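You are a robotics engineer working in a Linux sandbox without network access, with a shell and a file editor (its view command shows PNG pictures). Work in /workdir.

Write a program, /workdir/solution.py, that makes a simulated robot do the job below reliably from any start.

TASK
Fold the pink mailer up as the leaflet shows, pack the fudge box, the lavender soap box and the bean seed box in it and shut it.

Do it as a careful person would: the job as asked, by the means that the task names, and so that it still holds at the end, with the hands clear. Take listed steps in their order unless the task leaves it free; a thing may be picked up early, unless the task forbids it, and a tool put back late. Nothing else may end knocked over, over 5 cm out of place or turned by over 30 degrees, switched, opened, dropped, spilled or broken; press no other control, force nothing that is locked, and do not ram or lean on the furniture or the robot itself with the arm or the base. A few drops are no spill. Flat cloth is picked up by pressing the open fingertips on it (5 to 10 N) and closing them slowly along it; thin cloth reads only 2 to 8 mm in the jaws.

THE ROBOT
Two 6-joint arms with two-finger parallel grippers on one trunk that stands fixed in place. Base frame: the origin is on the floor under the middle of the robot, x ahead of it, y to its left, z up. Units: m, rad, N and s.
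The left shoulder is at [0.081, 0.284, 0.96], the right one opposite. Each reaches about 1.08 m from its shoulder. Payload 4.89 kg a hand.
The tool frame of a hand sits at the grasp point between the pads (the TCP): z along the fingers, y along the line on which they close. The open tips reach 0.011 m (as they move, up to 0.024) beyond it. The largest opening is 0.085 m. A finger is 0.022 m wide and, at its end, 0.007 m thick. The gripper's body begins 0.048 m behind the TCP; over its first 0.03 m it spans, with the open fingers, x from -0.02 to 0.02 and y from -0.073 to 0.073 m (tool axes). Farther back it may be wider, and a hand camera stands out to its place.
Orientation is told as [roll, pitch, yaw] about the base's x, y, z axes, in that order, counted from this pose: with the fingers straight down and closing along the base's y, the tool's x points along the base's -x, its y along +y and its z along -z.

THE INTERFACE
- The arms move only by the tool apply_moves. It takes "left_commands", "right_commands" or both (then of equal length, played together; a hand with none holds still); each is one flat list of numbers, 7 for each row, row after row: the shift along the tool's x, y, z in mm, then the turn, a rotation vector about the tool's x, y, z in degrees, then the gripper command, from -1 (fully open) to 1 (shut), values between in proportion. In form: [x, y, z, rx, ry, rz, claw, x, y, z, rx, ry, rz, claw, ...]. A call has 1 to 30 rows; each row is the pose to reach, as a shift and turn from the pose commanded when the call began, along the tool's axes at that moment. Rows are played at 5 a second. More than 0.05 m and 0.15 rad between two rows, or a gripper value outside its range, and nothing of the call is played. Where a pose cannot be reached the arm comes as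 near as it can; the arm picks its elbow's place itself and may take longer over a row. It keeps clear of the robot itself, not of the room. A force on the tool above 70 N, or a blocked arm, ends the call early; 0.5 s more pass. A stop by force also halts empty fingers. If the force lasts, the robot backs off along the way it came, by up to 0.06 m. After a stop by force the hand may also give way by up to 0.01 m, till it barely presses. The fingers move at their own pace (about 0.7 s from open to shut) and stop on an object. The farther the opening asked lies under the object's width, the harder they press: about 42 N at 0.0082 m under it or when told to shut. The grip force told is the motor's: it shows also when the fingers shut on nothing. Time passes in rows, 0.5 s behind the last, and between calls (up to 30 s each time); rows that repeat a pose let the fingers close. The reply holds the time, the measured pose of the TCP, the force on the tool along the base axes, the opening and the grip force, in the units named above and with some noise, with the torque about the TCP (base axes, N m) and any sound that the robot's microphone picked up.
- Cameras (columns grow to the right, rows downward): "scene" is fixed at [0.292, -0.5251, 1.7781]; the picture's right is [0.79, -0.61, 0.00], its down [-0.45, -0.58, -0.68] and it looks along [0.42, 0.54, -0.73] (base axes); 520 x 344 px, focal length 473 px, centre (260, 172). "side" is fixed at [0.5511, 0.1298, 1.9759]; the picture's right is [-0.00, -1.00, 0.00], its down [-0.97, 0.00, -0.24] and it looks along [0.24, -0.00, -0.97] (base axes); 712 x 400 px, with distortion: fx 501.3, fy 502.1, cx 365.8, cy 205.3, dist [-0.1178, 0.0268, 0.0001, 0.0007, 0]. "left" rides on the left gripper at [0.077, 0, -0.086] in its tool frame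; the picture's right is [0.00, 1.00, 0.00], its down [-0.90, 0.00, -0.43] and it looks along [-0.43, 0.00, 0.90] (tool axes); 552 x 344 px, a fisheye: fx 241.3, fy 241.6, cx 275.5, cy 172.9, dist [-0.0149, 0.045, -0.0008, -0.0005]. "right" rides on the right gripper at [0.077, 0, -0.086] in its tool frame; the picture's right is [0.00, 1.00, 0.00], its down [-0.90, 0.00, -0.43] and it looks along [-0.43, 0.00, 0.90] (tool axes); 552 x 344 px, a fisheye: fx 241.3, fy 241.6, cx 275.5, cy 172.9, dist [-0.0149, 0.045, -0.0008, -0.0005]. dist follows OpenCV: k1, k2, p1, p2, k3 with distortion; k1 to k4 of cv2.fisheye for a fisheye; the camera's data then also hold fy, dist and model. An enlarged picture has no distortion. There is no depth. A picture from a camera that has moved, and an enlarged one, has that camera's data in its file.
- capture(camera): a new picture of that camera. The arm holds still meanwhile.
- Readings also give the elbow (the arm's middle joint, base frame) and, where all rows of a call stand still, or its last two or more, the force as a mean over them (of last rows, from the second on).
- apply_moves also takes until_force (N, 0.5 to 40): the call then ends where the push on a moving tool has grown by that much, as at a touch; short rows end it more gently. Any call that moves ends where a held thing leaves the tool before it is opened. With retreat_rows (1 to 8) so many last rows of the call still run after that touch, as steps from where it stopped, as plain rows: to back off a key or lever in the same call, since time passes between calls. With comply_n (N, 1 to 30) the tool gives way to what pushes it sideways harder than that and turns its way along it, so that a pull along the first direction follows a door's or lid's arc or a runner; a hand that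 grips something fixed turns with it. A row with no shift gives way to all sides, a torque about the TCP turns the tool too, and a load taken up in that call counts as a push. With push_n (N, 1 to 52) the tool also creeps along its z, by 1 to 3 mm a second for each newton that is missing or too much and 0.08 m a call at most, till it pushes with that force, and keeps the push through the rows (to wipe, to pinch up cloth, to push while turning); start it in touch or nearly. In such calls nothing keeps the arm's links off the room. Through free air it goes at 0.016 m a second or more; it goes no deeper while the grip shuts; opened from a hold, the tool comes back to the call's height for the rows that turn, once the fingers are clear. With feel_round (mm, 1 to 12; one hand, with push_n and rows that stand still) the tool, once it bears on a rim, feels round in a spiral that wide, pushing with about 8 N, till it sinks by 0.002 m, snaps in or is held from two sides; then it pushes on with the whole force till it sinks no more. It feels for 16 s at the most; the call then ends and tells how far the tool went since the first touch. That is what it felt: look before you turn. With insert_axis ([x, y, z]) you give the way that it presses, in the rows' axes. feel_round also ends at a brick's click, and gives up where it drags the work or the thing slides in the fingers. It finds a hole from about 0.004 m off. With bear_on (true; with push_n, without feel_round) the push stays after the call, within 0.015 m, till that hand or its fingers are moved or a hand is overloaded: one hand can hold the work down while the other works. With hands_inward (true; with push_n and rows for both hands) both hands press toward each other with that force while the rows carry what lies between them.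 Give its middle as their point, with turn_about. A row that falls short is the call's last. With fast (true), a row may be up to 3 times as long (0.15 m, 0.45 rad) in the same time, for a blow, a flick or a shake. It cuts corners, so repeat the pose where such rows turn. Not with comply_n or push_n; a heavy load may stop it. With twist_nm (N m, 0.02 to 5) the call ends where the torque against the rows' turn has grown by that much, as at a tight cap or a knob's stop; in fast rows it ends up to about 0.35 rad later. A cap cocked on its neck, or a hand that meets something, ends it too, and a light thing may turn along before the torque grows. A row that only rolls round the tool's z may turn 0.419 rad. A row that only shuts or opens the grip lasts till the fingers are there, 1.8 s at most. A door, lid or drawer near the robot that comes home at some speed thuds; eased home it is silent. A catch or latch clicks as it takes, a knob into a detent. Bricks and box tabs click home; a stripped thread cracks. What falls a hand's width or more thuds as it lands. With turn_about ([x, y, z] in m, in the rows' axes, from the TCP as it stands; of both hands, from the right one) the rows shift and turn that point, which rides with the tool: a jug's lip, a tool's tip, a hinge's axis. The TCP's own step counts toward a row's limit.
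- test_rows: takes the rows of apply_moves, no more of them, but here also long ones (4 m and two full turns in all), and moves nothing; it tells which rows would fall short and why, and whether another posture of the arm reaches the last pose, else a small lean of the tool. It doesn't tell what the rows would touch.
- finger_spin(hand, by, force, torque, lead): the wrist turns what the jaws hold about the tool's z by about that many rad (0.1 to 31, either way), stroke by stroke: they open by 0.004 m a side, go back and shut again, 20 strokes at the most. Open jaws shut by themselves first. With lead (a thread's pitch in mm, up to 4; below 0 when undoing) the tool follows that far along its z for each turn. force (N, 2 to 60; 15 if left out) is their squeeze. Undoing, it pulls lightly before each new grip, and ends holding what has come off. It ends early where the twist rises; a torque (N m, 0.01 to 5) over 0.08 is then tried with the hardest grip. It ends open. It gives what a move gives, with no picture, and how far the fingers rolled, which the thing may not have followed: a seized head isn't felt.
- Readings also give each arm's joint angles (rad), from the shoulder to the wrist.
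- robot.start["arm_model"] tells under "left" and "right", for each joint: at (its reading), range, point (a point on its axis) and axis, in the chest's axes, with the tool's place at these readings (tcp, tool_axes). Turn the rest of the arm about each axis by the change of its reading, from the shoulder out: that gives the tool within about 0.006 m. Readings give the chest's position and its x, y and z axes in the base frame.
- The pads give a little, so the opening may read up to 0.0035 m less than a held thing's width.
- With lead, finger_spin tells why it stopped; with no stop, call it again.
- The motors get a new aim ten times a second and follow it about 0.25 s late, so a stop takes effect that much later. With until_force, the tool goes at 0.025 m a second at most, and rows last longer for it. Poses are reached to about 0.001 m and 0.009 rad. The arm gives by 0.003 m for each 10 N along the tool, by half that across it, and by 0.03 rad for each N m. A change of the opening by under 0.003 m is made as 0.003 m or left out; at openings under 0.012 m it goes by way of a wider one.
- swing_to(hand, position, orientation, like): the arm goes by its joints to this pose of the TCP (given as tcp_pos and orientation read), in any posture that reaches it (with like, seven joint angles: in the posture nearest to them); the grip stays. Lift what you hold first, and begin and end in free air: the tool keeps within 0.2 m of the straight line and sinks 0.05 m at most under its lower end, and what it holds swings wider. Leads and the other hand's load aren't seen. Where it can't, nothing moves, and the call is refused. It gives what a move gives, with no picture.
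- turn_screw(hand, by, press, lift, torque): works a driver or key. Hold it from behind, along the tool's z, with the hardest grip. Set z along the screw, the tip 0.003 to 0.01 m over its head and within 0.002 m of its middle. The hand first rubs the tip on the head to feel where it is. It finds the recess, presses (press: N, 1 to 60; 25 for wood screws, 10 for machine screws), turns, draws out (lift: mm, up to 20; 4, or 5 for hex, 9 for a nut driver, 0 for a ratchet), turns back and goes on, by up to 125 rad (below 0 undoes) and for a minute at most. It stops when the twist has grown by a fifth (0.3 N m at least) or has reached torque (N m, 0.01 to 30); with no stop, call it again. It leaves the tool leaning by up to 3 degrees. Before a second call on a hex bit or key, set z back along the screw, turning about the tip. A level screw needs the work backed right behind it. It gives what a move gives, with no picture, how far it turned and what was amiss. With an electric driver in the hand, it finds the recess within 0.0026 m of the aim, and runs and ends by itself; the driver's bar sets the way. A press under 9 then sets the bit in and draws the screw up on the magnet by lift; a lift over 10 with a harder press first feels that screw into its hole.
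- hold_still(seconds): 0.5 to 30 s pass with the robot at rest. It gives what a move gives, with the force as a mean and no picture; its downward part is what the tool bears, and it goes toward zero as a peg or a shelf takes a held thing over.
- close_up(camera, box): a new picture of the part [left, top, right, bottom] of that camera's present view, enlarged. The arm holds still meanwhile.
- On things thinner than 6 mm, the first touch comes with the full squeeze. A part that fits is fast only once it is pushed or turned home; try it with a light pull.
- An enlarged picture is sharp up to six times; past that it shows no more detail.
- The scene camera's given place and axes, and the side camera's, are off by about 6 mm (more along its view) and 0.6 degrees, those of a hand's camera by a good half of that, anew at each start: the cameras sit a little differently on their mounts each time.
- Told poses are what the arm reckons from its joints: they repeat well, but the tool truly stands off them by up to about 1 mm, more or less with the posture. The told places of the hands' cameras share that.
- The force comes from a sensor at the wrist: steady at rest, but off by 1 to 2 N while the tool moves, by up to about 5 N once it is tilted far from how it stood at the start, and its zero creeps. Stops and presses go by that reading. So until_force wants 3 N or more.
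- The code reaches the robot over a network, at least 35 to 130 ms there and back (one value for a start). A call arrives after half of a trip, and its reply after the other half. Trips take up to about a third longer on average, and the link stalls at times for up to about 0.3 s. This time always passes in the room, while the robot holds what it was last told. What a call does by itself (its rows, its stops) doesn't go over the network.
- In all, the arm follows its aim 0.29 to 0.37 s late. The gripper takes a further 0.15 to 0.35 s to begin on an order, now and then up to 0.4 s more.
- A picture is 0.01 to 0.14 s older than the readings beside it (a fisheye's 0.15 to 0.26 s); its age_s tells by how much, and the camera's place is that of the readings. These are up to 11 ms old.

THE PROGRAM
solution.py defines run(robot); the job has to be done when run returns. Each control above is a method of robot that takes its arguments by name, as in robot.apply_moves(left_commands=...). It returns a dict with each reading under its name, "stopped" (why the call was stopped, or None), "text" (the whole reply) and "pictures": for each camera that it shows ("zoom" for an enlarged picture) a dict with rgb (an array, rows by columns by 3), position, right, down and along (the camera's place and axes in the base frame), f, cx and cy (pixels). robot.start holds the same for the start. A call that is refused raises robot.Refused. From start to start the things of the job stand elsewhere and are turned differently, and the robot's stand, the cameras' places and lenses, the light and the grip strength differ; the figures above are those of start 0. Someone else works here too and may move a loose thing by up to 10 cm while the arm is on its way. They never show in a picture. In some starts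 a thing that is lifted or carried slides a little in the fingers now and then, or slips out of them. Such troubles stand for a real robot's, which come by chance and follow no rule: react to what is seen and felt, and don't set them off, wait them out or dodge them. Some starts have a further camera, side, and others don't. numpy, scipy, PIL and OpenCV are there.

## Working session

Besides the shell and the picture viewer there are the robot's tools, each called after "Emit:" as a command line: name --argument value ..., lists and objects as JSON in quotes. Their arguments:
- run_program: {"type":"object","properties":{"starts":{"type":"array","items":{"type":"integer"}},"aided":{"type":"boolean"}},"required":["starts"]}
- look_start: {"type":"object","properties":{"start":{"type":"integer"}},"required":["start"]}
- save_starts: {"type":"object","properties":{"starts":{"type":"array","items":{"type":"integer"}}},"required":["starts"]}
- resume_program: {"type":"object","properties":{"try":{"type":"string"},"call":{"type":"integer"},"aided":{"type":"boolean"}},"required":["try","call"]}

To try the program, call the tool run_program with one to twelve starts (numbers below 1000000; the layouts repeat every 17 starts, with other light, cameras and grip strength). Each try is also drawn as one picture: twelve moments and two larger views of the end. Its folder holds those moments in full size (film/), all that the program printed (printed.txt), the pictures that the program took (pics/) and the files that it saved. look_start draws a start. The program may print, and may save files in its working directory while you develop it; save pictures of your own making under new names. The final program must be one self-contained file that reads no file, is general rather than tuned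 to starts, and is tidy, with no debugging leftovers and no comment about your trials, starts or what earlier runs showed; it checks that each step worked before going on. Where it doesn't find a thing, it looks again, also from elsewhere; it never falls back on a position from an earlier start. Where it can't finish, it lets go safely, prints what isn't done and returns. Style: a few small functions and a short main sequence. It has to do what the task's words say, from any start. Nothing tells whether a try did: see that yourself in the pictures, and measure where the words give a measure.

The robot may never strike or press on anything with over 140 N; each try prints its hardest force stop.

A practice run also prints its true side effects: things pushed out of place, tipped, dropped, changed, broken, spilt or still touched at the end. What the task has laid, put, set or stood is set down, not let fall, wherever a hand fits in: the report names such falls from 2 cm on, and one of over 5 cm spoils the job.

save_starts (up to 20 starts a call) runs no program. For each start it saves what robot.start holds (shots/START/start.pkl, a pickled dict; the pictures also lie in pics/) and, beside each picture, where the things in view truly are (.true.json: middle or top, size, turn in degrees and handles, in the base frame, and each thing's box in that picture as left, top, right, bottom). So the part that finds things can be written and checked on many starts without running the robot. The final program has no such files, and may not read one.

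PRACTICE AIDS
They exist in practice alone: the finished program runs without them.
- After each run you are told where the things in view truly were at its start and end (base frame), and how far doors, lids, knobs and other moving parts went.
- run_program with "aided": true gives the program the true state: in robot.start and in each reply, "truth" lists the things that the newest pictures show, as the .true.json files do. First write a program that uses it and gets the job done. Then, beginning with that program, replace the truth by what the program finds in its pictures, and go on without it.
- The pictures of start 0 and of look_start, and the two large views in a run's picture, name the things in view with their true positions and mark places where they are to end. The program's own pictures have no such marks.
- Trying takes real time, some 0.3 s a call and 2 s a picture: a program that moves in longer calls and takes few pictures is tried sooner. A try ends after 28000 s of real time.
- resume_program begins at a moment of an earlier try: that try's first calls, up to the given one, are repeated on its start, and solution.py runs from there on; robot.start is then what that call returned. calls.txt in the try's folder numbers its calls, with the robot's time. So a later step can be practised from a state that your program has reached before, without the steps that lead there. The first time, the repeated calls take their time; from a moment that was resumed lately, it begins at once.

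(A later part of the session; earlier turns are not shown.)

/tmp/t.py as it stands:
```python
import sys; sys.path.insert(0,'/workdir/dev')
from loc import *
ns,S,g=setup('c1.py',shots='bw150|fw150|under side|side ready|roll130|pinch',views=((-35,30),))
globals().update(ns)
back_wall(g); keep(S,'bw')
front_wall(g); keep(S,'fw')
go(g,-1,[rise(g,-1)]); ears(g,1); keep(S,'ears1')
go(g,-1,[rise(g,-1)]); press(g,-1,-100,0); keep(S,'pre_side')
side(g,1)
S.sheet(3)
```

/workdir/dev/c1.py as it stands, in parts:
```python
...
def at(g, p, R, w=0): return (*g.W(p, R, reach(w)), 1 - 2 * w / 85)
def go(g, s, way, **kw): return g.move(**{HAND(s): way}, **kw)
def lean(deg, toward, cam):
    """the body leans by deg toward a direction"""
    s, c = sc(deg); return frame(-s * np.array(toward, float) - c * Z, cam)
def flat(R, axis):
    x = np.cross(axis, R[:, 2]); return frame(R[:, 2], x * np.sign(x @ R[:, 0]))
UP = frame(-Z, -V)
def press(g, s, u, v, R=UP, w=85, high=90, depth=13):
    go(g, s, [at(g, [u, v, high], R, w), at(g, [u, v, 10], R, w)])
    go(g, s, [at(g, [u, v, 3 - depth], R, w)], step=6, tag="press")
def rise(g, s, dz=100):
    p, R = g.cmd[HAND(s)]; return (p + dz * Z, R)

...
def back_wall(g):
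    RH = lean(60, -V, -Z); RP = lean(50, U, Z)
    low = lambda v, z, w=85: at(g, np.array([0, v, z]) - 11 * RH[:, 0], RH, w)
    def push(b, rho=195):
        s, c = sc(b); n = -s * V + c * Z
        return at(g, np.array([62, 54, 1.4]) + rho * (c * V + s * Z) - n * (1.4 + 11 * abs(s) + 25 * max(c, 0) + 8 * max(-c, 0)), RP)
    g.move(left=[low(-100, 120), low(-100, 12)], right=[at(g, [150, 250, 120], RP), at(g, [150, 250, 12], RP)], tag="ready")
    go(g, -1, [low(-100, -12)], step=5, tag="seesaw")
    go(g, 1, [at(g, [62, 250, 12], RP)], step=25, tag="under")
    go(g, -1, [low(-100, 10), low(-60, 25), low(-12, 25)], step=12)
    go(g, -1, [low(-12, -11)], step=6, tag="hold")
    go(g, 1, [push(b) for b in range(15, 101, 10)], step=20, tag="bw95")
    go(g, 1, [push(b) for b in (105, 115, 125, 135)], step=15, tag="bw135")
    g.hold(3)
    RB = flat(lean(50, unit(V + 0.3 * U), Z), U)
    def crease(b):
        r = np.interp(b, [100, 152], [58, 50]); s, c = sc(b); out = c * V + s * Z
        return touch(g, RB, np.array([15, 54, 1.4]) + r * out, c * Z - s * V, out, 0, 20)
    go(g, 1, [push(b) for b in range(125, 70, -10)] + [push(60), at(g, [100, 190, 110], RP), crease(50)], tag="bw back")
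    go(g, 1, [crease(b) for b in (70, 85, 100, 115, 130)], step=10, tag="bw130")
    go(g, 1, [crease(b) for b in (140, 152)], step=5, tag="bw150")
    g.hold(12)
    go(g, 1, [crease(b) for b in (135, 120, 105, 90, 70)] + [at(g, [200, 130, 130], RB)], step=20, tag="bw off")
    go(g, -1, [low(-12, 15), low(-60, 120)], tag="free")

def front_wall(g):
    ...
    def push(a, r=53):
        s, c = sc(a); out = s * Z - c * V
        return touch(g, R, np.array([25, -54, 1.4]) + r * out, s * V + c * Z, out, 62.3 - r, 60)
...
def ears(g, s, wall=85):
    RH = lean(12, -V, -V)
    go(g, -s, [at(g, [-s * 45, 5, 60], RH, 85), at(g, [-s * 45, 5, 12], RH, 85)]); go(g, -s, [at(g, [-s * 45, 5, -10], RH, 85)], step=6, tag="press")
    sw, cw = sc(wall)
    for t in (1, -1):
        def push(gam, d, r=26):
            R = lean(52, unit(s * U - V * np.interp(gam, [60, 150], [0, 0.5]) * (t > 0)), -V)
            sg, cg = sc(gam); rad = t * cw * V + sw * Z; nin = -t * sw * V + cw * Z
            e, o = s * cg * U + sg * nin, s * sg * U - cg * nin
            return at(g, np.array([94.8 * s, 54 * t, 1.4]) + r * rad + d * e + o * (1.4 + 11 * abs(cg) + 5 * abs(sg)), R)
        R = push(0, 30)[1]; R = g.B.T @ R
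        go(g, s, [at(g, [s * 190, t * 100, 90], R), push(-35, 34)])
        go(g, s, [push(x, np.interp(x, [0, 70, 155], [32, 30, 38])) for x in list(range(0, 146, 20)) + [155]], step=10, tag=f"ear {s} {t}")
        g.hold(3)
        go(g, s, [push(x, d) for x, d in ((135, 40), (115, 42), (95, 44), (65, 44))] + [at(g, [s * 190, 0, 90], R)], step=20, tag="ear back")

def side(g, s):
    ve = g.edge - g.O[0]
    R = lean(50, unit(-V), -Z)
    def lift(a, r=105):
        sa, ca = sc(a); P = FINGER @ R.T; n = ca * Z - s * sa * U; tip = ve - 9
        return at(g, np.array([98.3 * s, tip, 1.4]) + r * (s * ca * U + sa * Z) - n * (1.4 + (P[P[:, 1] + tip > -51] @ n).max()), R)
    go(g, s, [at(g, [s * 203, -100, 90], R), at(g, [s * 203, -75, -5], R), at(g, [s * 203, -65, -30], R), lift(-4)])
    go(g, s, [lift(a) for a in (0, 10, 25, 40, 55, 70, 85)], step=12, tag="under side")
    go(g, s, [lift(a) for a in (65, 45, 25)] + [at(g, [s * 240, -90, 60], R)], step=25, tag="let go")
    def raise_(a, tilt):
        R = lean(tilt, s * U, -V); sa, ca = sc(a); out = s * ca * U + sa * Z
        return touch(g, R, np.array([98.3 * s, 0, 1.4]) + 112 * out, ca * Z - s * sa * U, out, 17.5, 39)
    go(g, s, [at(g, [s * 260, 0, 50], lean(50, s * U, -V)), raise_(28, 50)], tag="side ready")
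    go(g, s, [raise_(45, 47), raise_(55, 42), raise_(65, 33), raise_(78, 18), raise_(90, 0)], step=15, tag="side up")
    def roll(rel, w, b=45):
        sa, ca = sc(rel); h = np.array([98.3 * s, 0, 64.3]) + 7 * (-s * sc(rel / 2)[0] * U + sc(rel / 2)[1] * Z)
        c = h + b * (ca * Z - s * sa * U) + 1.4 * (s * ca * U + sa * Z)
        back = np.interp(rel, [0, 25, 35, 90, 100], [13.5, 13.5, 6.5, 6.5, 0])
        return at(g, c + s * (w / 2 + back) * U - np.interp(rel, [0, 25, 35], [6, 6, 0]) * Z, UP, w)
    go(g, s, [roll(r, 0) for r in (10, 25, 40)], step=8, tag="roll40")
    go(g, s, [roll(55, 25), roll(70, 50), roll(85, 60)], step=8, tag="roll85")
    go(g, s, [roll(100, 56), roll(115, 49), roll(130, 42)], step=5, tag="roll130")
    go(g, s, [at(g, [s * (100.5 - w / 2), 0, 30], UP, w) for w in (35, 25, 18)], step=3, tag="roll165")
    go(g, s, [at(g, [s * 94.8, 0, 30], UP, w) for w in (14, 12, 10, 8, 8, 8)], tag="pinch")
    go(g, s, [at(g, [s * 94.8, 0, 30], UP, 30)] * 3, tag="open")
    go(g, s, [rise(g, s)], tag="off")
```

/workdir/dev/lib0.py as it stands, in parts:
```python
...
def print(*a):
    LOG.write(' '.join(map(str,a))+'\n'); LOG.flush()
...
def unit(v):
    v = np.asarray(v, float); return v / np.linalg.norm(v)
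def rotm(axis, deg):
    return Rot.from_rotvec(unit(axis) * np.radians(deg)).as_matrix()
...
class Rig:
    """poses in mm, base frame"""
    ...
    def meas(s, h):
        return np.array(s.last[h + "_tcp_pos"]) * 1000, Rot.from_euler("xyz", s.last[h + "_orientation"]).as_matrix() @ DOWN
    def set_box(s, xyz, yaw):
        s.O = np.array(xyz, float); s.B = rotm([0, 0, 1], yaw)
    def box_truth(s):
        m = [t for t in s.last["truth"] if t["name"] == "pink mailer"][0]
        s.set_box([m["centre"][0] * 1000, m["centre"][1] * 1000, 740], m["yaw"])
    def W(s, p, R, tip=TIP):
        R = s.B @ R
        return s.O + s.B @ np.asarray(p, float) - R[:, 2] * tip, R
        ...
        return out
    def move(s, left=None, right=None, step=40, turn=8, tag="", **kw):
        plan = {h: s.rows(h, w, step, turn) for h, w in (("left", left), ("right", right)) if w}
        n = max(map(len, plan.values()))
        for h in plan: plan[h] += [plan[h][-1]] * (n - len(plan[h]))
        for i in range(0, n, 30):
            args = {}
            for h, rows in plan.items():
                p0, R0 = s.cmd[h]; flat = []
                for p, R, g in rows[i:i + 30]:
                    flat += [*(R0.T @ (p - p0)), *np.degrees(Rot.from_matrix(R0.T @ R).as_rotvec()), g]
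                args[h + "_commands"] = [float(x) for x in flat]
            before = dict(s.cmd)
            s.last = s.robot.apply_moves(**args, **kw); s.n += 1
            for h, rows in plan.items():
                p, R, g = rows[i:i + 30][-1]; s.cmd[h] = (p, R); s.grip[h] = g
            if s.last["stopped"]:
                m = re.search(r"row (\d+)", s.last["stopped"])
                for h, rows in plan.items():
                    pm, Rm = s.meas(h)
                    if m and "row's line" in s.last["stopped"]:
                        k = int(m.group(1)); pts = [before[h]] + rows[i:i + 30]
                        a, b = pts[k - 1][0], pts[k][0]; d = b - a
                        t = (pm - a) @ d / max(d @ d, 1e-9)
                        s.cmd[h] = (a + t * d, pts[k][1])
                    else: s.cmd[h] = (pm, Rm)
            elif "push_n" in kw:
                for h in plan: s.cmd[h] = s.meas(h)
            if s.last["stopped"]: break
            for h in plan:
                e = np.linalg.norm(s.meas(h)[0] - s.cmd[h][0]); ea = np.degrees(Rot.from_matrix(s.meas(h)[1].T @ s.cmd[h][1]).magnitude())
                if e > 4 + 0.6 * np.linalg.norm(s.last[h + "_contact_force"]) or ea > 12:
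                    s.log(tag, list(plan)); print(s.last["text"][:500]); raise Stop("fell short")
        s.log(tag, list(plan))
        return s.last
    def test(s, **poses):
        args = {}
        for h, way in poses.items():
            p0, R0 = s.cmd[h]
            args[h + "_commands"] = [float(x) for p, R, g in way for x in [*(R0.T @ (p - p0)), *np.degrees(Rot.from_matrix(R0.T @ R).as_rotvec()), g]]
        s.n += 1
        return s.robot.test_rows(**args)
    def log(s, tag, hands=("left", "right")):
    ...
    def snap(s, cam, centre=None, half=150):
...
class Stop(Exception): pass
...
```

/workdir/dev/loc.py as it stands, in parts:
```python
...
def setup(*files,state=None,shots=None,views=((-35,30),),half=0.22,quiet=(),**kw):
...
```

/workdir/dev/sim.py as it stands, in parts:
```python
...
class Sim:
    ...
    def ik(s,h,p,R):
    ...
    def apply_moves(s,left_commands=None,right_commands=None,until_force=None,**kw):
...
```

```bash
cd /workdir/dev; python3 - <<'E'
s=open('c1.py').read()
s=s.replace("RB = flat(lean(50, unit(V + 0.3 * U), Z), U)","RB = flat(lean(52, unit(0.8 * V + U), Z), U)")
s=s.replace("def push(gam, d, r=26):","def push(gam, d, r=13):").replace("[32, 30, 38]","[41, 38, 38]").replace("push(-35, 34)","push(-30, 42)").replace("((135, 40), (115, 42), (95, 44), (65, 44))","((135, 39), (115, 40), (95, 41), (65, 42))")
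open('c1.py','w').write(s)
E
python3 /tmp/t.py 2>&1 | grep -v ^hold | cut -c1-250 | tail -n +6
```

```text
bw back t=25 rF[17.2  4.1 14.4] box[-0.5 -0.1  1.4] y-89.5 t0 BW=75 | base~Lpad:31 Rpad~tuck:2 Rbacking~tuck:2 Rcamera~tuck:15 Rcamera~Rlid wing:10
bw130 t=28 rF[14.1 12.3 -1.4] box[-2.5 -1.1  1.4] y-89.3 t0 BW=127 L=-38 | base~Lpad:34 Rcamera~tuck:15 Rcamera~Rlid wing:11 backW~Rpad:14
bw150 t=29 rF[13.3  9.5  6.8] box[-2.7 -1.3  1.4] y-89.2 t0 BW=141 L=-52 RBE=-8 LBE=-8 | base~Lpad:32 backW~Rpad:16 Rcamera~tuck:12 Rback ear~RouterW:9 Lback ear~LouterW:9 base~Rback ear:18 base~Lback ear:18
bw off t=45 rF[0. 0. 0.] box[-3.  -0.4  1.4] y-88.6 t0 BW=83 L=-29 | base~Rback ear:18 base~Lback ear:18 base~Lpad:34 backW~Rpad:12 Rcamera~tuck:13 Rback ear~RouterW:9 Lback ear~LouterW:9
free t=47 lF[0. 0. 0.] box[-3.  -0.4  1.4] y-88.6 t0 BW=83 L=-29 | base~Lpad:28
press t=53 lF[-0.   0.2 40.4] box[-3.  -0.4  1.4] y-88.6 t0 BW=83 L=-29 | base~Lpad:40
fw130 t=60 rF[-0.2 -4.8  0.9] box[-3.1 -0.3  1.4] y-88.6 t0 FW=127 BW=83 L=-29 | base~Lpad:50 frontW~Rlink:6 frontW~Rpad:6
fw150 t=62 rF[ 0.3 -8.4  7.2] box[-3.  -0.2  1.4] y-88.5 t0 FW=143 BW=83 L=-29 RFE=-10 LFE=-10 | base~Lpad:39 frontW~Rpad:11 Rfront ear~RouterW:10 Lfront ear~LouterW:10 base~Rfront ear:20 base~Lfront ear:20
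fw back t=77 rF[0. 0. 0.] box[-3.1 -0.2  1.4] y-88.6 t0 FW=86 BW=83 L=-29 | base~Rfront ear:20 base~Lfront ear:20 base~Lpad:39 frontW~Rpad:10 Rfront ear~RouterW:9 Lfront ear~LouterW:9
press t=80 lF[ 0.1  0.2 37.9] box[-3.1 -0.2  1.4] y-88.5 t0 FW=86 BW=83 L=-29 | base~Lpad:38
ear 1 1 t=87 rF[ 2.5 -1.   0.9] box[-3.2 -0.1  1.4] y-88.5 t0 FW=86 BW=81 L=-29 RBE=139 | base~Lpad:38 Rback ear~Rpad:3
ear back t=93 rF[0. 0. 0.] box[-3.3 -0.1  1.4] y-88.5 t0 FW=86 BW=83 L=-29 RBE=79 | base~Lpad:37 Rback ear~Rpad:2
ear 1 -1 t=99 rF[2.3 1.5 0.5] box[-3.4 -0.   1.4] y-88.5 t0 FW=81 BW=83 L=-29 RFE=149 RBE=79 | base~Lpad:37 Rfront ear~Rpad:4
ear back t=104 rF[0. 0. 0.] box[-3.4 -0.   1.4] y-88.6 t0 FW=86 BW=83 L=-29 RFE=85 RBE=79 | base~Lpad:37 Rfront ear~Rpad:2
press t=108 lF[-0.4 -0.  32.2] box[-3.4 -0.   1.4] y-88.6 t0 FW=86 BW=83 L=-29 RFE=85 RBE=79 | base~Lpad:32 LouterW~Lpad:16
under side t=115 rF[ 1.3 -0.2 -0.7] box[-3.4  0.5  1.4] y-88.3 t0 FW=86 BW=81 L=-29 RFE=87 RBE=86 ROW=76 RWT=6 RIW=5 | base~Lpad:17 LouterW~Lpad:16 RinnerW~Rpad:2 Rbacking~RinnerW:3
let go t=118 rF[0. 0. 0.] box[-3.4  0.5  1.4] y-88.3 t0 FW=86 BW=83 L=-29 RFE=85 RBE=79 ROW=39 | base~Lpad:16 Rbacking~RinnerW:1 LouterW~Lpad:15
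side ready t=120 rF[0. 0. 0.] box[-3.4  0.5  1.4] y-88.3 t0 FW=86 BW=83 L=-29 RFE=85 RBE=79 ROW=39 | base~Lpad:16 LouterW~Lpad:15
side up t=123 rF[ 1.4 -0.6 -0.1] box[-3.4  0.5  1.4] y-88.3 t0 FW=86 BW=81 L=-29 RFE=88 RBE=87 ROW=81 RWT=6 RIW=5 | base~Lpad:16 LouterW~Lpad:15 Rbacking~RinnerW:1
roll40 t=125 rF[ 3.1 -0.   0.3] box[-3.4  0.5  1.4] y-88.3 t0 FW=86 BW=82 L=-29 RFE=90 RBE=90 ROW=91 RWT=20 RIW=11 | base~Lpad:16 Rfront ear~RouterW:2 Rback ear~RouterW:2 Rbacking~RinnerW:3 LouterW~Lpad:15
roll85 t=127 rF[-0.1 -0.1  3.1] box[-3.4  0.5  1.4] y-88.3 t0 FW=86 BW=82 L=-29 RFE=89 RBE=89 ROW=87 RWT=72 RIW=11 | base~Lpad:20 Rfront ear~RouterW:2 Rback ear~RouterW:2 Rbacking~RinnerW:3 LouterW~Lpad:16 RinnerW~Rpad:3
roll130 t=129 rF[-0.8 -0.   4. ] box[-3.4  0.5  1.4] y-88.3 t0 FW=86 BW=83 L=-29 RFE=89 RBE=89 ROW=90 RWT=102 RIW=24 | base~Lpad:16 Rback ear~RouterW:1 RinnerW~Rpad:4 LouterW~Lpad:15 Rback ear~Rwall top:7
roll165 t=131 rF[-6.2  0.1  0.9] box[-3.3  0.5  1.4] y-88.3 t0 FW=86 BW=83 L=-29 RFE=89 RBE=89 ROW=89 RWT=99 RIW=67 | base~Lpad:16 Rfront ear~RouterW:1 Rback ear~RouterW:2 Rback ear~Rwall top:5 RinnerW~Rpad:7 LouterW~Lpad:15 RouterW~Rpad:5 Rfront ear
pinch t=133 rF[-3.2  0.  -1.5] box[-3.3  0.5  1.4] y-88.3 t0 FW=86 BW=83 L=-29 RFE=89 RBE=89 ROW=89 RWT=95 RIW=86 | base~RinnerW:16 base~Lpad:16 Rfront ear~RouterW:1 Rback ear~RouterW:1 RouterW~Rpad:19 RinnerW~Rpad:28 LouterW~Lpad:16 Rfront ear~Rinne
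open t=134 rF[0. 0. 0.] box[-3.3  0.5  1.4] y-88.3 t0 FW=86 BW=83 L=-29 RFE=89 RBE=89 ROW=89 RWT=93 RIW=86 | base~Lpad:16 Rfront ear~RouterW:1 Rfront ear~RinnerW:2 Rback ear~RouterW:1 Rback ear~RinnerW:2 RinnerW~Rpad:4 LouterW~Lpad:15 base~RinnerW:2
off t=135 rF[0. 0. 0.] box[-3.3  0.5  1.4] y-88.3 t0 FW=86 BW=83 L=-29 RFE=89 RBE=89 ROW=89 RWT=93 RIW=86 | base~RinnerW:2 base~Lpad:16 Rfront ear~RouterW:0 Rfront ear~RinnerW:2 Rback ear~RouterW:0 Rback ear~RinnerW:1 LouterW~Lpad:15
```

```bash
cd /workdir/dev; cat > /tmp/t2.py <<'E'
import sys; sys.path.insert(0,'/workdir/dev')
from loc import *
ns,S,g=setup('c1.py',shots='x')
globals().update(ns)
q0=S.q['right'].copy(); R0=S.cmd['right'][1]
from scipy.spatial.transform import Slerp
for ln,a in ((52,0.8),(52,0.5),(45,1.2),(60,0.5)):
  for roll in range(0,360,45):
    R=flat(lean(ln, unit(a * V + U), Z), U)@rotm(Z,roll)
    p,Rw=g.W([15,100,35],R); S.q['right']=q0.copy(); S.warn=set()
    sl=Slerp([0,1],Rot.from_matrix([R0,Rw]))
    for t in np.linspace(0,1,12): S.ik('right',S.cmd['right'][0]*(1-t)+p/1000*t,sl(t).as_matrix())
    P=np.array([(97,14,-108),(97,-14,-108),(97,0,-140),(-58,20,-107),(-58,-20,-107),(0,63,-88),(0,-63,-88),(19,13,-39),(-19,13,-39),(19,-13,-39),(-19,-13,-39)])@R.T
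    print(ln,a,roll,np.degrees(S.q['right'][[3,4,5,6]]).round(),S.warn,'behind wall70 %.0f low %.0f'%((P@[0,0.94,-0.34]).min(),P[:,2].min()))
E
python3 /tmp/t2.py
```

```text
52 0.8 0 [59. 86. 47.  9.] set() behind wall70 -67 low 6
52 0.8 45 [59. 86. 47. 54.] set() behind wall70 -35 low 8
52 0.8 90 [59. 86. 47. 99.] set() behind wall70 -37 low 7
52 0.8 135 [ 59.  86.  47. 144.] set() behind wall70 -30 low 5
52 0.8 180 [  59.   86.   47. -171.] set() behind wall70 -32 low -1
52 0.8 225 [  59.   86.   47. -126.] set() behind wall70 -29 low -11
52 0.8 270 [ 59.  86.  47. -81.] set() behind wall70 -37 low 7
52 0.8 315 [ 59.  86.  47. -36.] set() behind wall70 -59 low 5
52 0.5 0 [ 73. 104.  42.   9.] set() behind wall70 -84 low 7
52 0.5 45 [ 73. 104.  42.  54.] set() behind wall70 -57 low 8
52 0.5 90 [ 73. 104.  42.  99.] set() behind wall70 -51 low 6
52 0.5 135 [ 73. 104.  42. 144.] set() behind wall70 -45 low 5
52 0.5 180 [  73.  104.   42. -171.] set() behind wall70 -46 low 7
52 0.5 225 [  73.  104.   42. -126.] set() behind wall70 -39 low -11
52 0.5 270 [ 73. 104.  42. -81.] set() behind wall70 -51 low 0
52 0.5 315 [ 73. 104.  42. -36.] set() behind wall70 -71 low 5
45 1.2 0 [51. 80. 57. 11.] set() behind wall70 -65 low 11
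45 1.2 45 [51. 80. 57. 56.] set() behind wall70 -38 low 12
45 1.2 90 [ 51.  80.  57. 101.] set() behind wall70 -36 low 13
45 1.2 135 [ 51.  80.  57. 146.] set() behind wall70 -27 low 15
45 1.2 180 [  51.   80.   57. -169.] set() behind wall70 -29 low 11
45 1.2 225 [  51.   80.   57. -124.] set() behind wall70 -25 low 7
45 1.2 270 [ 51.  80.  57. -79.] set() behind wall70 -36 low 13
45 1.2 315 [ 51.  80.  57. -34.] set() behind wall70 -54 low 15
60 0.5 0 [70. 95. 36.  8.] set() behind wall70 -75 low -0
60 0.5 45 [70. 95. 36. 53.] set() behind wall70 -40 low 3
60 0.5 90 [70. 95. 36. 98.] set() behind wall70 -43 low -0
60 0.5 135 [ 70.  95.  36. 143.] set() behind wall70 -38 low -11
60 0.5 180 [  70.   95.   36. -172.] {'right joint6 limit'} behind wall70 -39 low -14
60 0.5 225 [  70.   95.   36. -127.] set() behind wall70 -36 low -30
60 0.5 270 [ 70.  95.  36. -82.] set() behind wall70 -43 low -14
60 0.5 315 [ 70.  95.  36. -37.] set() behind wall70 -68 low -11
```

```bash
cd /workdir/dev; python3 - <<'E'
s=open('c1.py').read()
s=s.replace("RB = flat(lean(52, unit(0.8 * V + U), Z), U)","RB = flat(lean(45, unit(1.2 * V + U), Z), U) @ rotm(Z, 135)")
s=s.replace("[push(60), at(g, [100, 190, 110], RP), crease(50)]","[push(60), at(g, [150, 190, 150], RP), at(g, [150, 170, 80], RB), at(g, [40, 140, 50], RB), crease(55)]")
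open('c1.py','w').write(s)
E
python3 /tmp/t.py 2>&1 | grep -v ^hold | cut -c1-250 | tail -n +6 | grep -E "^bw|!!|limit|pinch|off"
```

```text
bw back t=26 rF[0. 0. 0.] box[-0.3 -0.3  1.4] y-89.7 t0 BW=73 | base~Lpad:31 Rpad~tuck:2 Rbacking~tuck:2
bw130 t=29 rF[0.3 3.9 2.1] box[-0.3 -0.3  1.4] y-89.7 t0 BW=130 | base~Lpad:32 backW~Rpad:4 lid~Rpad:7
bw150 t=31 rF[ 1.4  8.1 14.7] box[-0.3 -0.4  1.3] y-89.7 t0 BW=145 L=-13 RBE=-12 LBE=-12 | base~Lpad:34 backW~Rpad:17 Rback ear~RouterW:11 Lback ear~LouterW:11 base~Rback ear:26 base~Lback ear:26 Lbackbox~lid:3
bw off t=46 rF[0. 0. 0.] box[-0.3 -0.5  1.4] y-89.7 t0 BW=87 | base~Rback ear:26 base~Lback ear:26 base~Lpad:31 backW~Rpad:16 Lbackbox~lid:3 Rback ear~RouterW:10 Lback ear~LouterW:10 lid~Rpad:1
pinch t=137 rF[-0.7 -0.1  2.4] box[-0.8  1.   1.4] y-89.5 t0 FW=86 BW=87 RFE=89 RBE=89 ROW=89 RWT=85 RIW=94 | base~RinnerW:25 base~Lpad:16 Rfront ear~RouterW:0 Rback ear~RouterW:0 RouterW~Rpad:28 RinnerW~Rpad:36 LouterW~Lpad:15 Rfront ear~RinnerW:1 R
off t=139 rF[0. 0. 0.] box[-0.8  1.   1.4] y-89.5 t0 FW=86 BW=87 RFE=89 RBE=89 ROW=89 RWT=86 RIW=93 | base~RinnerW:9 base~Lpad:16 Rfront ear~RouterW:0 Rfront ear~RinnerW:2 Rback ear~RouterW:0 Rback ear~RinnerW:2 LouterW~Lpad:15
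```

```bash
cd /workdir/dev; cat > e15.py <<'E'
def main(robot):
    g = Rig(robot); g.box_truth(); RN = UP
    O, B = g.O.copy(), g.B.copy()
    g.set_box([560, -300, 740], -90)
    go(g, 1, [at(g, [0, -40, 60], UP), at(g, [0, -40, -12], UP)])
    go(g, 1, [at(g, [0, 40, -12], UP)], step=4, until_force=4, tag="edge")
    g.edge = g.meas("right")[0][0] + 11; print("edge", g.edge)
    go(g, 1, [at(g, [0, -30, -12], UP), at(g, [0, -30, 100], UP)])
    g.O, g.B = O, B
    g.move(left=[at(g,[-195,70,60],RN),at(g,[-195,70,1],RN)], right=[at(g,[195,70,100],RN),at(g,[195,70,1],RN)], tag="above")
    g.set_box([g.edge + 28, O[1] + 10, 740], -90)
    g.move(left=[at(g,[-195,60.7,1],RN),at(g,[-195,66,1],RN)], right=[at(g,[195,60.7,1],RN),at(g,[195,66,1],RN)], step=12, tag="push")
    g.move(left=[at(g,[-195,66,120],RN)], right=[at(g,[195,66,120],RN)], tag="up")
    g.box_truth()
    back_wall(g); g.box_truth()
    front_wall(g); g.box_truth(); g.snap("scene",[0,0,50],200)
    go(g,-1,[rise(g,-1)]); ears(g,1); g.box_truth()
    go(g,-1,[rise(g,-1)]); press(g,-1,-100,0); g.box_truth()
    side(g,1); g.snap("right"); g.snap("scene",[60,0,50],130)
E
./mk lib0.py c1.py e15.py; cat > last <<'E'
#!/bin/bash
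cd /workdir; d=$(ls -d runs/* | tail -1); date; echo $d; cat $d/log.txt 2>/dev/null | grep -vE '^#[0-9]+  t=' | sed -E 's/ op85\..//g; s/ tilt0//; s/\[ +/[/g; s/  +/ /g; s/ e\[-?[01]\.[0-9]? +-?[01]\.[0-9]? +-?[01]\.[0-9]? ?\]//g' | cut -c1-${1:-260} || ls $d; ls $d/pics | grep png | grep -v ^000 | tr '\n' ' '
E
```

```text
(no output)
```

Emit:
run_program --starts '[10]' --aided true

```text
start 10: the program ran to its end; ended at 171 s after 57 calls; force stops 0; side effects: gift mailer is still touched; picture: runs/021_start10/film.png
truly, at the start (base frame, m): pink mailer middle [0.731, 0.028, 0.741], turned -87.0 degrees; fudge box middle [0.695, 0.374, 0.749], turned 166.0 degrees; pink mailer inside top [0.735, 0.028, 0.743], turned -87.0 degrees; lavender soap box middle [0.653, -0.233, 0.749], turned 126.0 degrees; bean seed box middle [0.785, -0.421, 0.749], turned -78.0 degrees; pink mailer left inner wall middle [0.721, 0.227, 0.741], turned to 0.0 degrees (shut 90.0, open 0.0); pink mailer left front ear middle [0.641, 0.142, 0.741], turned to -0.0 degrees (shut 90.0, open 0.0); pink mailer left wall top middle [0.722, 0.192, 0.741], turned to 0.0 degrees (shut 90.0, open 0.0); pink mailer left outer wall middle [0.724, 0.158, 0.741], turned to -0.0 degrees (shut 90.0, open 0.0); pink mailer left back ear middle [0.809, 0.151, 0.741], turned to 0.0 degrees (shut 90.0, open 0.0); pink mailer front wall middle [0.646, 0.023, 0.741], turned to 0.0 degrees (shut 90.0, open 0.0); pink mailer right inner wall middle [0.742, -0.171, 0.741], turned to 0.0 degrees (shut 90.0, open 0.0); pink mailer right front ear middle [0.654, -0.095, 0.741], turned to -0.0 degrees (shut 90.0, open 0.0); pink mailer right wall top middle [0.74, -0.137,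 0.741], turned to 0.0 degrees (shut 90.0, open 0.0); pink mailer right outer wall middle [0.738, -0.102, 0.741], turned to -0.0 degrees (shut 90.0, open 0.0); pink mailer back wall middle [0.817, 0.032, 0.741], turned to -0.0 degrees (shut 90.0, open 0.0)
truly, at the end (base frame, m): pink mailer middle [0.603, 0.022, 0.741], turned -90.0 degrees; fudge box middle [0.695, 0.374, 0.749], turned 166.0 degrees; pink mailer inside top [0.607, 0.022, 0.743], turned -90.0 degrees; lavender soap box middle [0.648, -0.236, 0.749], turned 137.0 degrees; bean seed box middle [0.785, -0.421, 0.749], turned -78.0 degrees; pink mailer left outer wall middle [0.602, 0.152, 0.741], turned to 0.0 degrees (shut 90.0, open 0.0); pink mailer left wall top middle [0.602, 0.187, 0.742], turned to 0.6 degrees (shut 90.0, open 0.0); pink mailer left back ear middle [0.665, 0.141, 0.77], turned to -10.2 degrees (shut 90.0, open 0.0); pink mailer left front ear middle [0.54, 0.14, 0.771], turned to -9.4 degrees (shut 90.0, open 0.0); pink mailer right inner wall middle [0.603, -0.091, 0.815], turned to 55.1 degrees (shut 90.0, open 0.0); pink mailer right lid wing middle [0.677, -0.088, 0.855], turned to 0.0 degrees (shut 90.0, open 0.0); pink mailer left inner wall middle [0.601, 0.221, 0.742], turned to 0.0 degrees (shut 90.0, open 0.0); pink mailer right wall top middle [0.603, -0.116, 0.794], turned to 38.8 degrees (shut 90.0, open 0.0); pink mailer lid middle [0.677, 0.022, 0.855], turned to -0.3 degrees (shut 90.0, open 0.0); pink mailer right front ear middle [0.568, -0.075, 0.775], turned to 86.8 degrees (shut 90.0, open 0.0); pink mailer back wall middle [0.662, 0.022, 0.773], turned to 80.1 degrees (shut 90.0, open 0.0)
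truly, parts that move: pink mailer left inner wall turns from 90 (shut) to 0 (open) degrees: 0 at the start, 0 to 0 on the way, 0 at the end; pink mailer left front ear turns from 90 (shut) to 0 (open) degrees: -0 at the start, -22.1 to -0 on the way, -9.4 at the end; pink mailer left wall top turns from 90 (shut) to 0 (open) degrees: 0 at the start, 0 to 0.6 on the way, 0.6 at the end; pink mailer left outer wall turns from 90 (shut) to 0 (open) degrees: -0 at the start, -0 to 0.1 on the way, 0 at the end; pink mailer left back ear turns from 90 (shut) to 0 (open) degrees: 0 at the start, -23.4 to 0 on the way, -10.2 at the end; pink mailer front wall turns from 90 (shut) to 0 (open) degrees: 0 at the start, -1.2 to 144.4 on the way, 81.9 at the end; pink mailer right inner wall turns from 90 (shut) to 0 (open) degrees: 0 at the start, 0 to 107.8 on the way, 55.1 at the end; pink mailer right front ear turns from 90 (shut) to 0 (open) degrees: -0 at the start, -22.1 to 151.9 on the way, 86.8 at the end
```

```bash
cd /workdir; dev/last 230
```

```text
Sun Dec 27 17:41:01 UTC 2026
runs/021_start10
#2 edge t=6/7 | r [-0.4 -1. -12. ] F[-0.2 -1.3 -0.1] STOP row 12 (right hand): the force on the tool changed by as much as was | box[-328. 171. 1.] yaw-87.0 
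edge 570.0
#4 above t=10/14 | l [-194.9 70.3 1.1] F[0.5 0.1 0. ] | r [194.2 69.6 1. ] F[-0.1 0.7 0.5] | box[0. 0. 1.] yaw-87.0 
#5 push t=14/21 | l [-194.9 66. 1.7] F[0. 0.1 0. ] | r [194.9 65.8 1.4] F[-0.1 -0.2 0.4] | box[6. 3. 2.] yaw-90.0 
#6 up t=15/24 | l [-195.2 65.9 119.8] F[-0.1 -0.3 0.1] | r [195.1 65.8 120. ] F[0.1 0.1 -0.5] | box[6. 3. 2.] yaw-90.0 
#7 ready t=19/31 | l [-0.1 -83.5 15. ] F[-2.4 -0.4 -2.4] | r [149.8 250.2 12.8] F[-0.9 -0.2 0.5] | box[0. 0. 2.] yaw-90.0 
#8 seesaw t=21/35 | l [0.1 -83. -8.7] F[-2.4 -0.7 -1.2] | box[-0. -1. 8.] yaw-90.0 tilt12 FW=-1
#9 under t=22/37 | r [61.3 249.2 12.3] F[-0.2 -0.1 0.7] | box[-0. -1. 7.] yaw-90.0 tilt11 FW=-1
#11 hold t=27/48 | l [-0.2 5.6 6. ] e[-0.2 0.7 13.4] F[-6. 1.1 31. ] | box[-0. -1. 1.] yaw-90.0 FW=-1 BW=8 L=6
#12 bw95 t=31/58 | r [61.9 49.3 197.2] F[-0.3 1.2 0.7] | box[-0. -1. 1.] yaw-90.0 FW=-1 BW=89 TF=3 L=8
#13 bw135 t=34/66 | r [61.8 -73.7 150.3] F[-0.2 0.9 1.4] | box[-0. -1. 1.] yaw-90.0 BW=128 L=7 FW=-1 TF=2
#14 hold t=38/72 | l [0. 5.5 6. ] e[-0. 0.6 13.4] F[-5.2 1. 30.7] | r [61.8 -74.1 150.7] F[-0.5 0.3 1.1] | box[-0. -1. 1.] yaw-90.0 BW=128 L=7 FW=-1 TF=2
#15 bw back t=45/89 | r [14.9 98.8 41. ] F[-1.4 1.3 0.2] | box[-0. -1. 1.] yaw-90.0 BW=69 L=1 FW=-1 TF=2
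#16 bw130 t=48/98 | r [15.1 24.5 46.4] F[-1.5 3.2 3. ] | box[-0. -1. 1.] yaw-90.0 BW=130 L=1 FW=-1
#17 bw150 t=50/102 | r [15.4 14.8 35.8] e[0.3 2.7 6.5] F[-2. 4.6 15.8] | box[-0. -1. 1.] yaw-90.0 BW=143 L=-8 FW=-1 RBE=-18 LBE=-18 TF=1
#18 hold t=62/125 | l [0.4 5. 6. ] e[0.4 0.1 13.3] F[-3.9 0.6 30.3] | r [15.7 14. 34.8] e[0.6 1.9 5.5] F[-1.8 4.4 14.2] | box[-0. -1. 1.] yaw-90.0 BW=145 L=-10 FW=-1 RBE=-23 LBE=-23 TF=1
#19 bw off t=66/133 | r [199.6 130.2 130.3] F[-2. 1.6 -0.3] | box[-0. -1. 1.] yaw-90.0 FW=-1 BW=85 RBE=-10 LBE=-10
#20 free t=68/136 | l [-0.8 -43.5 122.7] F[-1.7 -0.4 -3.1] | box[-0. -1. 1.] yaw-90.0 FW=-1 TF=1 BW=85 RBE=-10
#23 press t=78/148 | l [-0.1 31. -7.9] e[-0.1 0.3 15.7] F[-5.1 -8.2 33.3] | box[0. 0. 1.] yaw-90.0 BW=85 FW=-1 LBE=-10 RBE=-10
#25 fw130 t=85/164 | r [25.1 -25.5 47.1] F[0.2 -4.4 1.1] | box[1. -0. 1.] yaw-90.0 BW=85 FW=128 LBE=-10 RBE=-10
#26 fw150 t=87/168 | r [25.2 -14. 36. ] e[0.2 -3.2 3.2] F[1. -11.4 8.2] | box[1. -0. 1.] yaw-90.0 BW=85 FW=143 RFE=-16 RBE=-10 LBE=-10 LFE=-16
#27 hold t=100/192 | l [0.4 32. -7.8] e[0.5 1.2 15.8] F[-3.1 -4.3 32. ] | r [25.2 -12.6 35.3] e[0.2 -1.8 2.6] F[0.6 -8.5 6.3] | box[1. 1. 1.] yaw-90.0 BW=85 FW=144 RFE=-22 RBE=-10 LBE=-10 LFE=-22
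#28 fw back t=103/199 | r [150.3 -129.7 90.4] F[-0.3 -1.6 0. ] | box[1. 1. 1.] yaw-90.0 BW=85 FW=86 RFE=-9 LBE=-10 RBE=-10 LFE=-9
#32 press t=108/207 | l [-44.8 8. -7.8] e[0.3 0.3 14.8] F[-4.5 -7.3 32.5] | box[0. 0. 1.] yaw-90.0 BW=85 FW=86 LBE=-10 LFE=-9 RFE=-9 RBE=-10
#34 ear 1 1 t=115/223 | r [66.5 26.5 17.3] F[1.1 -1.7 0.9] | box[0. 0. 1.] yaw-90.0 RBE=146 BW=80 FW=86 RFE=-9 LBE=-10 LFE=-9
#35 hold t=118/231 | l [-44.2 8.5 -8. ] e[0.9 0.8 14.6] F[-3.4 -5.9 32.2] | r [66.5 26.5 17.3] F[0.7 -1.7 0.5] | box[0. 0. 1.] yaw-90.0 RBE=146 BW=80 FW=86 RFE=-9 LBE=-10 LFE=-9
#36 ear back t=122/236 | r [189.9 0.2 90.1] F[-0.8 -0.1 0.1] | box[0. 0. 1.] yaw-90.0 BW=79 FW=86 LBE=-10 LFE=-9 RFE=-9
#38 ear 1 -1 t=128/254 | r [66.4 -26.4 17.1] F[0.5 0.7 0.3] | box[0. 1. 1.] yaw-90.0 RFE=152 RBE=83 BW=79 FW=83 LBE=-10 LFE=-9
#39 hold t=132/261 | l [-43.9 9. -8.1] e[1.2 1.2 14.5] F[-2.1 -4.2 30.9] | r [66.3 -26.4 17.1] F[0.3 0.8 0.8] | box[0. 1. 1.] yaw-90.0 RFE=152 RBE=83 BW=79 FW=83 LBE=-10 LFE=-9
#40 ear back t=135/267 | r [190.2 0.4 90.1] F[-1. -0.5 0.2] | box[0. 1. 1.] yaw-90.0 BW=79 FW=82 LBE=-10 LFE=-9
#43 press t=139/275 | l [-99.8 0.7 -10.1] e[0.2 0.5 12.7] F[-2.6 -9.1 30.7] | box[-0. -1. 1.] yaw-90.0 LBE=-10 LFE=-9 BW=79 FW=82
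#45 under side t=147/293 | r [124.2 -39.9 105. ] F[1.7 -2.4 -1.2] | box[0. 1. 1.] yaw-90.0 RIW=4 LWT=1 LBE=-10 LFE=-9 RWT=5 RFE=87 ROW=80 BW=79 FW=82
#46 let go t=150/300 | r [240.3 -89.6 60.1] F[0.1 -1.8 -1.2] | box[0. 1. 1.] yaw-90.0 LWT=1 LBE=-10 LFE=-9 BW=79 FW=82 RIW=1 RWT=1
#47 side ready t=153/306 | r [206.3 0.3 38. ] F[-0.3 0.1 0.3] | box[0. 1. 1.] yaw-90.0 RIW=1 LWT=1 LBE=-10 LFE=-9 RWT=1 ROW=36 BW=79 FW=82
#48 side up t=157/315 | r [113.2 0.1 114. ] F[0.8 -0.5 -0.7] | box[0. 1. 1.] yaw-90.0 RIW=4 LWT=1 LBE=-10 LFE=-9 RWT=5 ROW=85 RFE=88 RBE=88
#49 roll40 t=159/320 | r [75.2 0.1 106.7] F[2.2 1.1 -0.1] | box[0. 1. 1.] yaw-90.0 RIW=13 RWT=21 LWT=1 LBE=-10 LFE=-9 ROW=92 RFE=103 RBE=99
#50 roll85 t=161/324 | r [85. 0.1 70.3] F[-0.7 -0.2 1.9] op59.9 | box[0. 1. 1.] yaw-90.0 RWT=70 RIW=12 ROW=88 LWT=1 LBE=-10 RFE=89 LFE=-9 RBE=90
#51 roll130 t=164/330 | r [77.2 0.9 39.3] F[1.7 -1.4 0.5] op41.4 STOP row 9 (right hand): the held thing left the tool; the commanded pose | box[0. 2. 1.] yaw-90.0 RWT=72 RIW=56 ROW=92 RFE=100 RBE=99 LWT=1 LBE=-10 LFE=-9
#52 roll165 t=166/336 | r [90.3 0.4 31.3] F[-2.7 -0.1 2.3] op18.1 | box[0. 2. 1.] yaw-90.0 RWT=67 RIW=98 ROW=90 RFE=90 RBE=91 LWT=1 LBE=-10 LFE=-9
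#53 pinch t=167/340 | r [93.8 0.1 30.5] F[-1.6 0.5 0.3] op12.6 STOP row 1 (right hand): the held thing left the tool; the commanded pose | box[1. 1. 1.] yaw-90.0 RWT=67 RIW=108 ROW=90 RFE=89 RBE=90 LWT=1 LBE=-10 LFE=-9
#54 open t=170/345 | r [95.2 -0.4 30.1] F[-1. 0.4 0.7] op30.3 | box[7. 1. 1.] yaw-90.0 RWT=61 RIW=92 ROW=88 RFE=89 RBE=89 LWT=1 LBE=-10 LFE=-9
#55 off t=171/348 | r [94.6 -1.7 129.7] F[0.5 0.4 -0.4] op30.3 | box[9. 2. 1.] yaw-90.0 LWT=1 LBE=-10 LFE=-9 RIW=55 RWT=39 RFE=87 BW=80
041_zoom.png 076_right.png 077_zoom.png 
```

```bash
cd /workdir/dev; sed -n 42,44p ../runs/021_start10/calls.txt; python3 - <<'E'
s=open('lib0.py').read()
a=s.index('    def move('); b=s.index('    def test(')
s=s[:a]+'''    def move(s, left=None, right=None, step=40, turn=8, tag="", **kw):
        plan = {h: s.rows(h, w, step, turn) for h, w in (("left", left), ("right", right)) if w}
        n = max(map(len, plan.values()))
        for h in plan: plan[h] += [plan[h][-1]] * (n - len(plan[h]))
        i = 0
        while i < n:
            args = {}
            for h, rows in plan.items():
                p0, R0 = s.cmd[h]; flat = []
                for p, R, g in rows[i:i + 30]:
                    flat += [*(R0.T @ (p - p0)), *np.degrees(Rot.from_matrix(R0.T @ R).as_rotvec()), g]
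                args[h + "_commands"] = [float(x) for x in flat]
            before = dict(s.cmd)
            s.last = s.robot.apply_moves(**args, **kw); s.n += 1
            why = s.last["stopped"]
            for h, rows in plan.items():
                p, R, g = rows[i:i + 30][-1]; s.cmd[h] = (p, R); s.grip[h] = g
            if why:
                print("   why:", why)
                m = re.search(r"row (\\d+)", why); k = int(m.group(1)) if m else 1
                for h, rows in plan.items():
                    pm, Rm = s.meas(h); s.cmd[h] = (pm, Rm); s.grip[h] = rows[i + k - 1][2]
                    if m and "row's line" in why:
                        pts = [before[h]] + rows[i:i + 30]
                        a, b = pts[k - 1][0], pts[k][0]; d = b - a
                        s.cmd[h] = (a + (pm - a) @ d / max(d @ d, 1e-9) * d, pts[k][1])
                if "left the tool" not in why: break
                i += k - 1
                for h, rows in plan.items(): rows.insert(i, rows[i])
                i += 1; n += 1
                continue
            i += 30
            if "push_n" in kw:
                for h in plan: s.cmd[h] = s.meas(h)
            for h in plan:
                e = np.linalg.norm(s.meas(h)[0] - s.cmd[h][0]); ea = np.degrees(Rot.from_matrix(s.meas(h)[1].T @ s.cmd[h][1]).magnitude())
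                if e > 5 + 0.6 * np.linalg.norm(s.last[h + "_contact_force"]) or ea > 12:
                    s.log(tag, list(plan)); print(s.last["text"][-300:]); raise Stop("fell short")
        s.log(tag, list(plan))
        return s.last
'''+s[b:]
open('lib0.py','w').write(s)
s=open('c1.py').read()
s=s.replace("def side(g, s):",'''def nudge(g, s):
    go(g, s, [at(g, [s * 190, 130, 205], UP), at(g, [s * 50, 130, 205], UP), at(g, [s * 50, 90, 205], UP)])
    go(g, s, [at(g, [s * 50, 42, 205], UP)], step=15, tag="nudge bw")
    go(g, s, [at(g, [s * 50, 90, 205], UP), at(g, [s * 50, 100, 260], UP), at(g, [s * 50, -60, 260], UP), at(g, [s * 50, -90, 48], UP)], tag="between")
    go(g, s, [at(g, [s * 50, -63, 48], UP)], step=8, tag="nudge fw")
    go(g, s, [at(g, [s * 50, -80, 48], UP), at(g, [s * 70, -95, 100], UP)], step=20, tag="nudged")

def side(g, s):''')
s=s.replace('''    go(g, s, [at(g, [s * 94.8, 0, 30], UP, 30)] * 3, tag="open")''','''    go(g, s, [at(g, [s * 94.8, 0, 24], UP, 8)], step=2, tag="pull down")
    go(g, s, [at(g, [s * 94.8, 0, 24], UP, 16)] * 3, tag="open")''')
open('c1.py','w').write(s)
E
cat > e16.py <<'E'
def main(robot):
    g = Rig(robot); g.set_box([602, 31, 740], -90); g.box_truth(); g.edge = 570
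    nudge(g,1)
    side(g,1); g.snap("right"); g.snap("scene",[60,0,50],130)
E
./mk lib0.py c1.py e16.py
```

```text
42 137.8 s apply_moves
43 139.3 s apply_moves
44 143.0 s apply_moves
```

Emit:
resume_program --try "021_start10" --call 43 --aided true

```text
start 10: the program ran to its end; ended at 186 s after 18 calls; force stops 0; side effects: gift mailer is still touched; gift mailer right side is still touched; gift mailer right inner is still touched; gift mailer left side is still touched; picture: runs/022_start10/film.png
truly, at the start (base frame, m): pink mailer middle [0.731, 0.028, 0.741], turned -87.0 degrees; fudge box middle [0.695, 0.374, 0.749], turned 166.0 degrees; pink mailer inside top [0.735, 0.028, 0.743], turned -87.0 degrees; lavender soap box middle [0.653, -0.233, 0.749], turned 126.0 degrees; bean seed box middle [0.785, -0.421, 0.749], turned -78.0 degrees; pink mailer left inner wall middle [0.721, 0.227, 0.741], turned to 0.0 degrees (shut 90.0, open 0.0); pink mailer left front ear middle [0.641, 0.142, 0.741], turned to -0.0 degrees (shut 90.0, open 0.0); pink mailer left wall top middle [0.722, 0.192, 0.741], turned to 0.0 degrees (shut 90.0, open 0.0); pink mailer left outer wall middle [0.724, 0.158, 0.741], turned to -0.0 degrees (shut 90.0, open 0.0); pink mailer left back ear middle [0.809, 0.151, 0.741], turned to 0.0 degrees (shut 90.0, open 0.0); pink mailer front wall middle [0.646, 0.023, 0.741], turned to 0.0 degrees (shut 90.0, open 0.0); pink mailer right inner wall middle [0.742, -0.171, 0.741], turned to 0.0 degrees (shut 90.0, open 0.0); pink mailer right front ear middle [0.654, -0.095, 0.741], turned to -0.0 degrees (shut 90.0, open 0.0); pink mailer right wall top middle [0.74, -0.137, 0.741], turned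 to 0.0 degrees (shut 90.0, open 0.0); pink mailer right outer wall middle [0.738, -0.102, 0.741], turned to -0.0 degrees (shut 90.0, open 0.0); pink mailer back wall middle [0.817, 0.032, 0.741], turned to -0.0 degrees (shut 90.0, open 0.0)
truly, at the end (base frame, m): pink mailer middle [0.603, 0.029, 0.742], turned -90.0 degrees; fudge box middle [0.695, 0.374, 0.749], turned 166.0 degrees; pink mailer inside top [0.607, 0.029, 0.743], turned -90.0 degrees; lavender soap box middle [0.648, -0.236, 0.749], turned 137.0 degrees; bean seed box middle [0.785, -0.421, 0.749], turned -78.0 degrees; pink mailer right wall top middle [0.603, -0.067, 0.806], turned to 79.4 degrees (shut 90.0, open 0.0); pink mailer right inner wall middle [0.603, -0.057, 0.776], turned to 89.4 degrees (shut 90.0, open 0.0); pink mailer right outer wall middle [0.603, -0.07, 0.774], turned to 89.0 degrees (shut 90.0, open 0.0); pink mailer left outer wall middle [0.603, 0.159, 0.741], turned to 0.3 degrees (shut 90.0, open 0.0); pink mailer right front ear middle [0.571, -0.066, 0.774], turned to 89.4 degrees (shut 90.0, open 0.0); pink mailer right back ear middle [0.636, -0.066, 0.775], turned to 89.3 degrees (shut 90.0, open 0.0); pink mailer left wall top middle [0.603, 0.194, 0.742], turned to 0.9 degrees (shut 90.0, open 0.0); pink mailer left back ear middle [0.664, 0.148, 0.771], turned to -10.2 degrees (shut 90.0, open 0.0); pink mailer left front ear middle [0.543, 0.147, 0.771], turned to -9.4 degrees (shut 90.0, open 0.0); pink mailer right lid wing middle [0.668, -0.081, 0.858], turned to 0.0 degrees (shut 90.0, open 0.0); pink mailer left inner wall middle [0.603, 0.228, 0.742], turned to 0.0 degrees (shut 90.0, open 0.0)
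truly, parts that move: pink mailer left inner wall turns from 90 (shut) to 0 (open) degrees: 0 at the start, 0 to 0 on the way, 0 at the end; pink mailer left front ear turns from 90 (shut) to 0 (open) degrees: -0 at the start, -22.1 to -0 on the way, -9.4 at the end; pink mailer left wall top turns from 90 (shut) to 0 (open) degrees: 0 at the start, 0 to 0.9 on the way, 0.9 at the end; pink mailer left outer wall turns from 90 (shut) to 0 (open) degrees: -0 at the start, -0.1 to 0.3 on the way, 0.3 at the end; pink mailer left back ear turns from 90 (shut) to 0 (open) degrees: 0 at the start, -23.4 to 0 on the way, -10.2 at the end; pink mailer front wall turns from 90 (shut) to 0 (open) degrees: 0 at the start, -1.2 to 144.4 on the way, 85.8 at the end; pink mailer right inner wall turns from 90 (shut) to 0 (open) degrees: 0 at the start, 0 to 89.4 on the way, 89.4 at the end; pink mailer right front ear turns from 90 (shut) to 0 (open) degrees: -0 at the start, -22.1 to 151.9 on the way, 89.4 at the end
```

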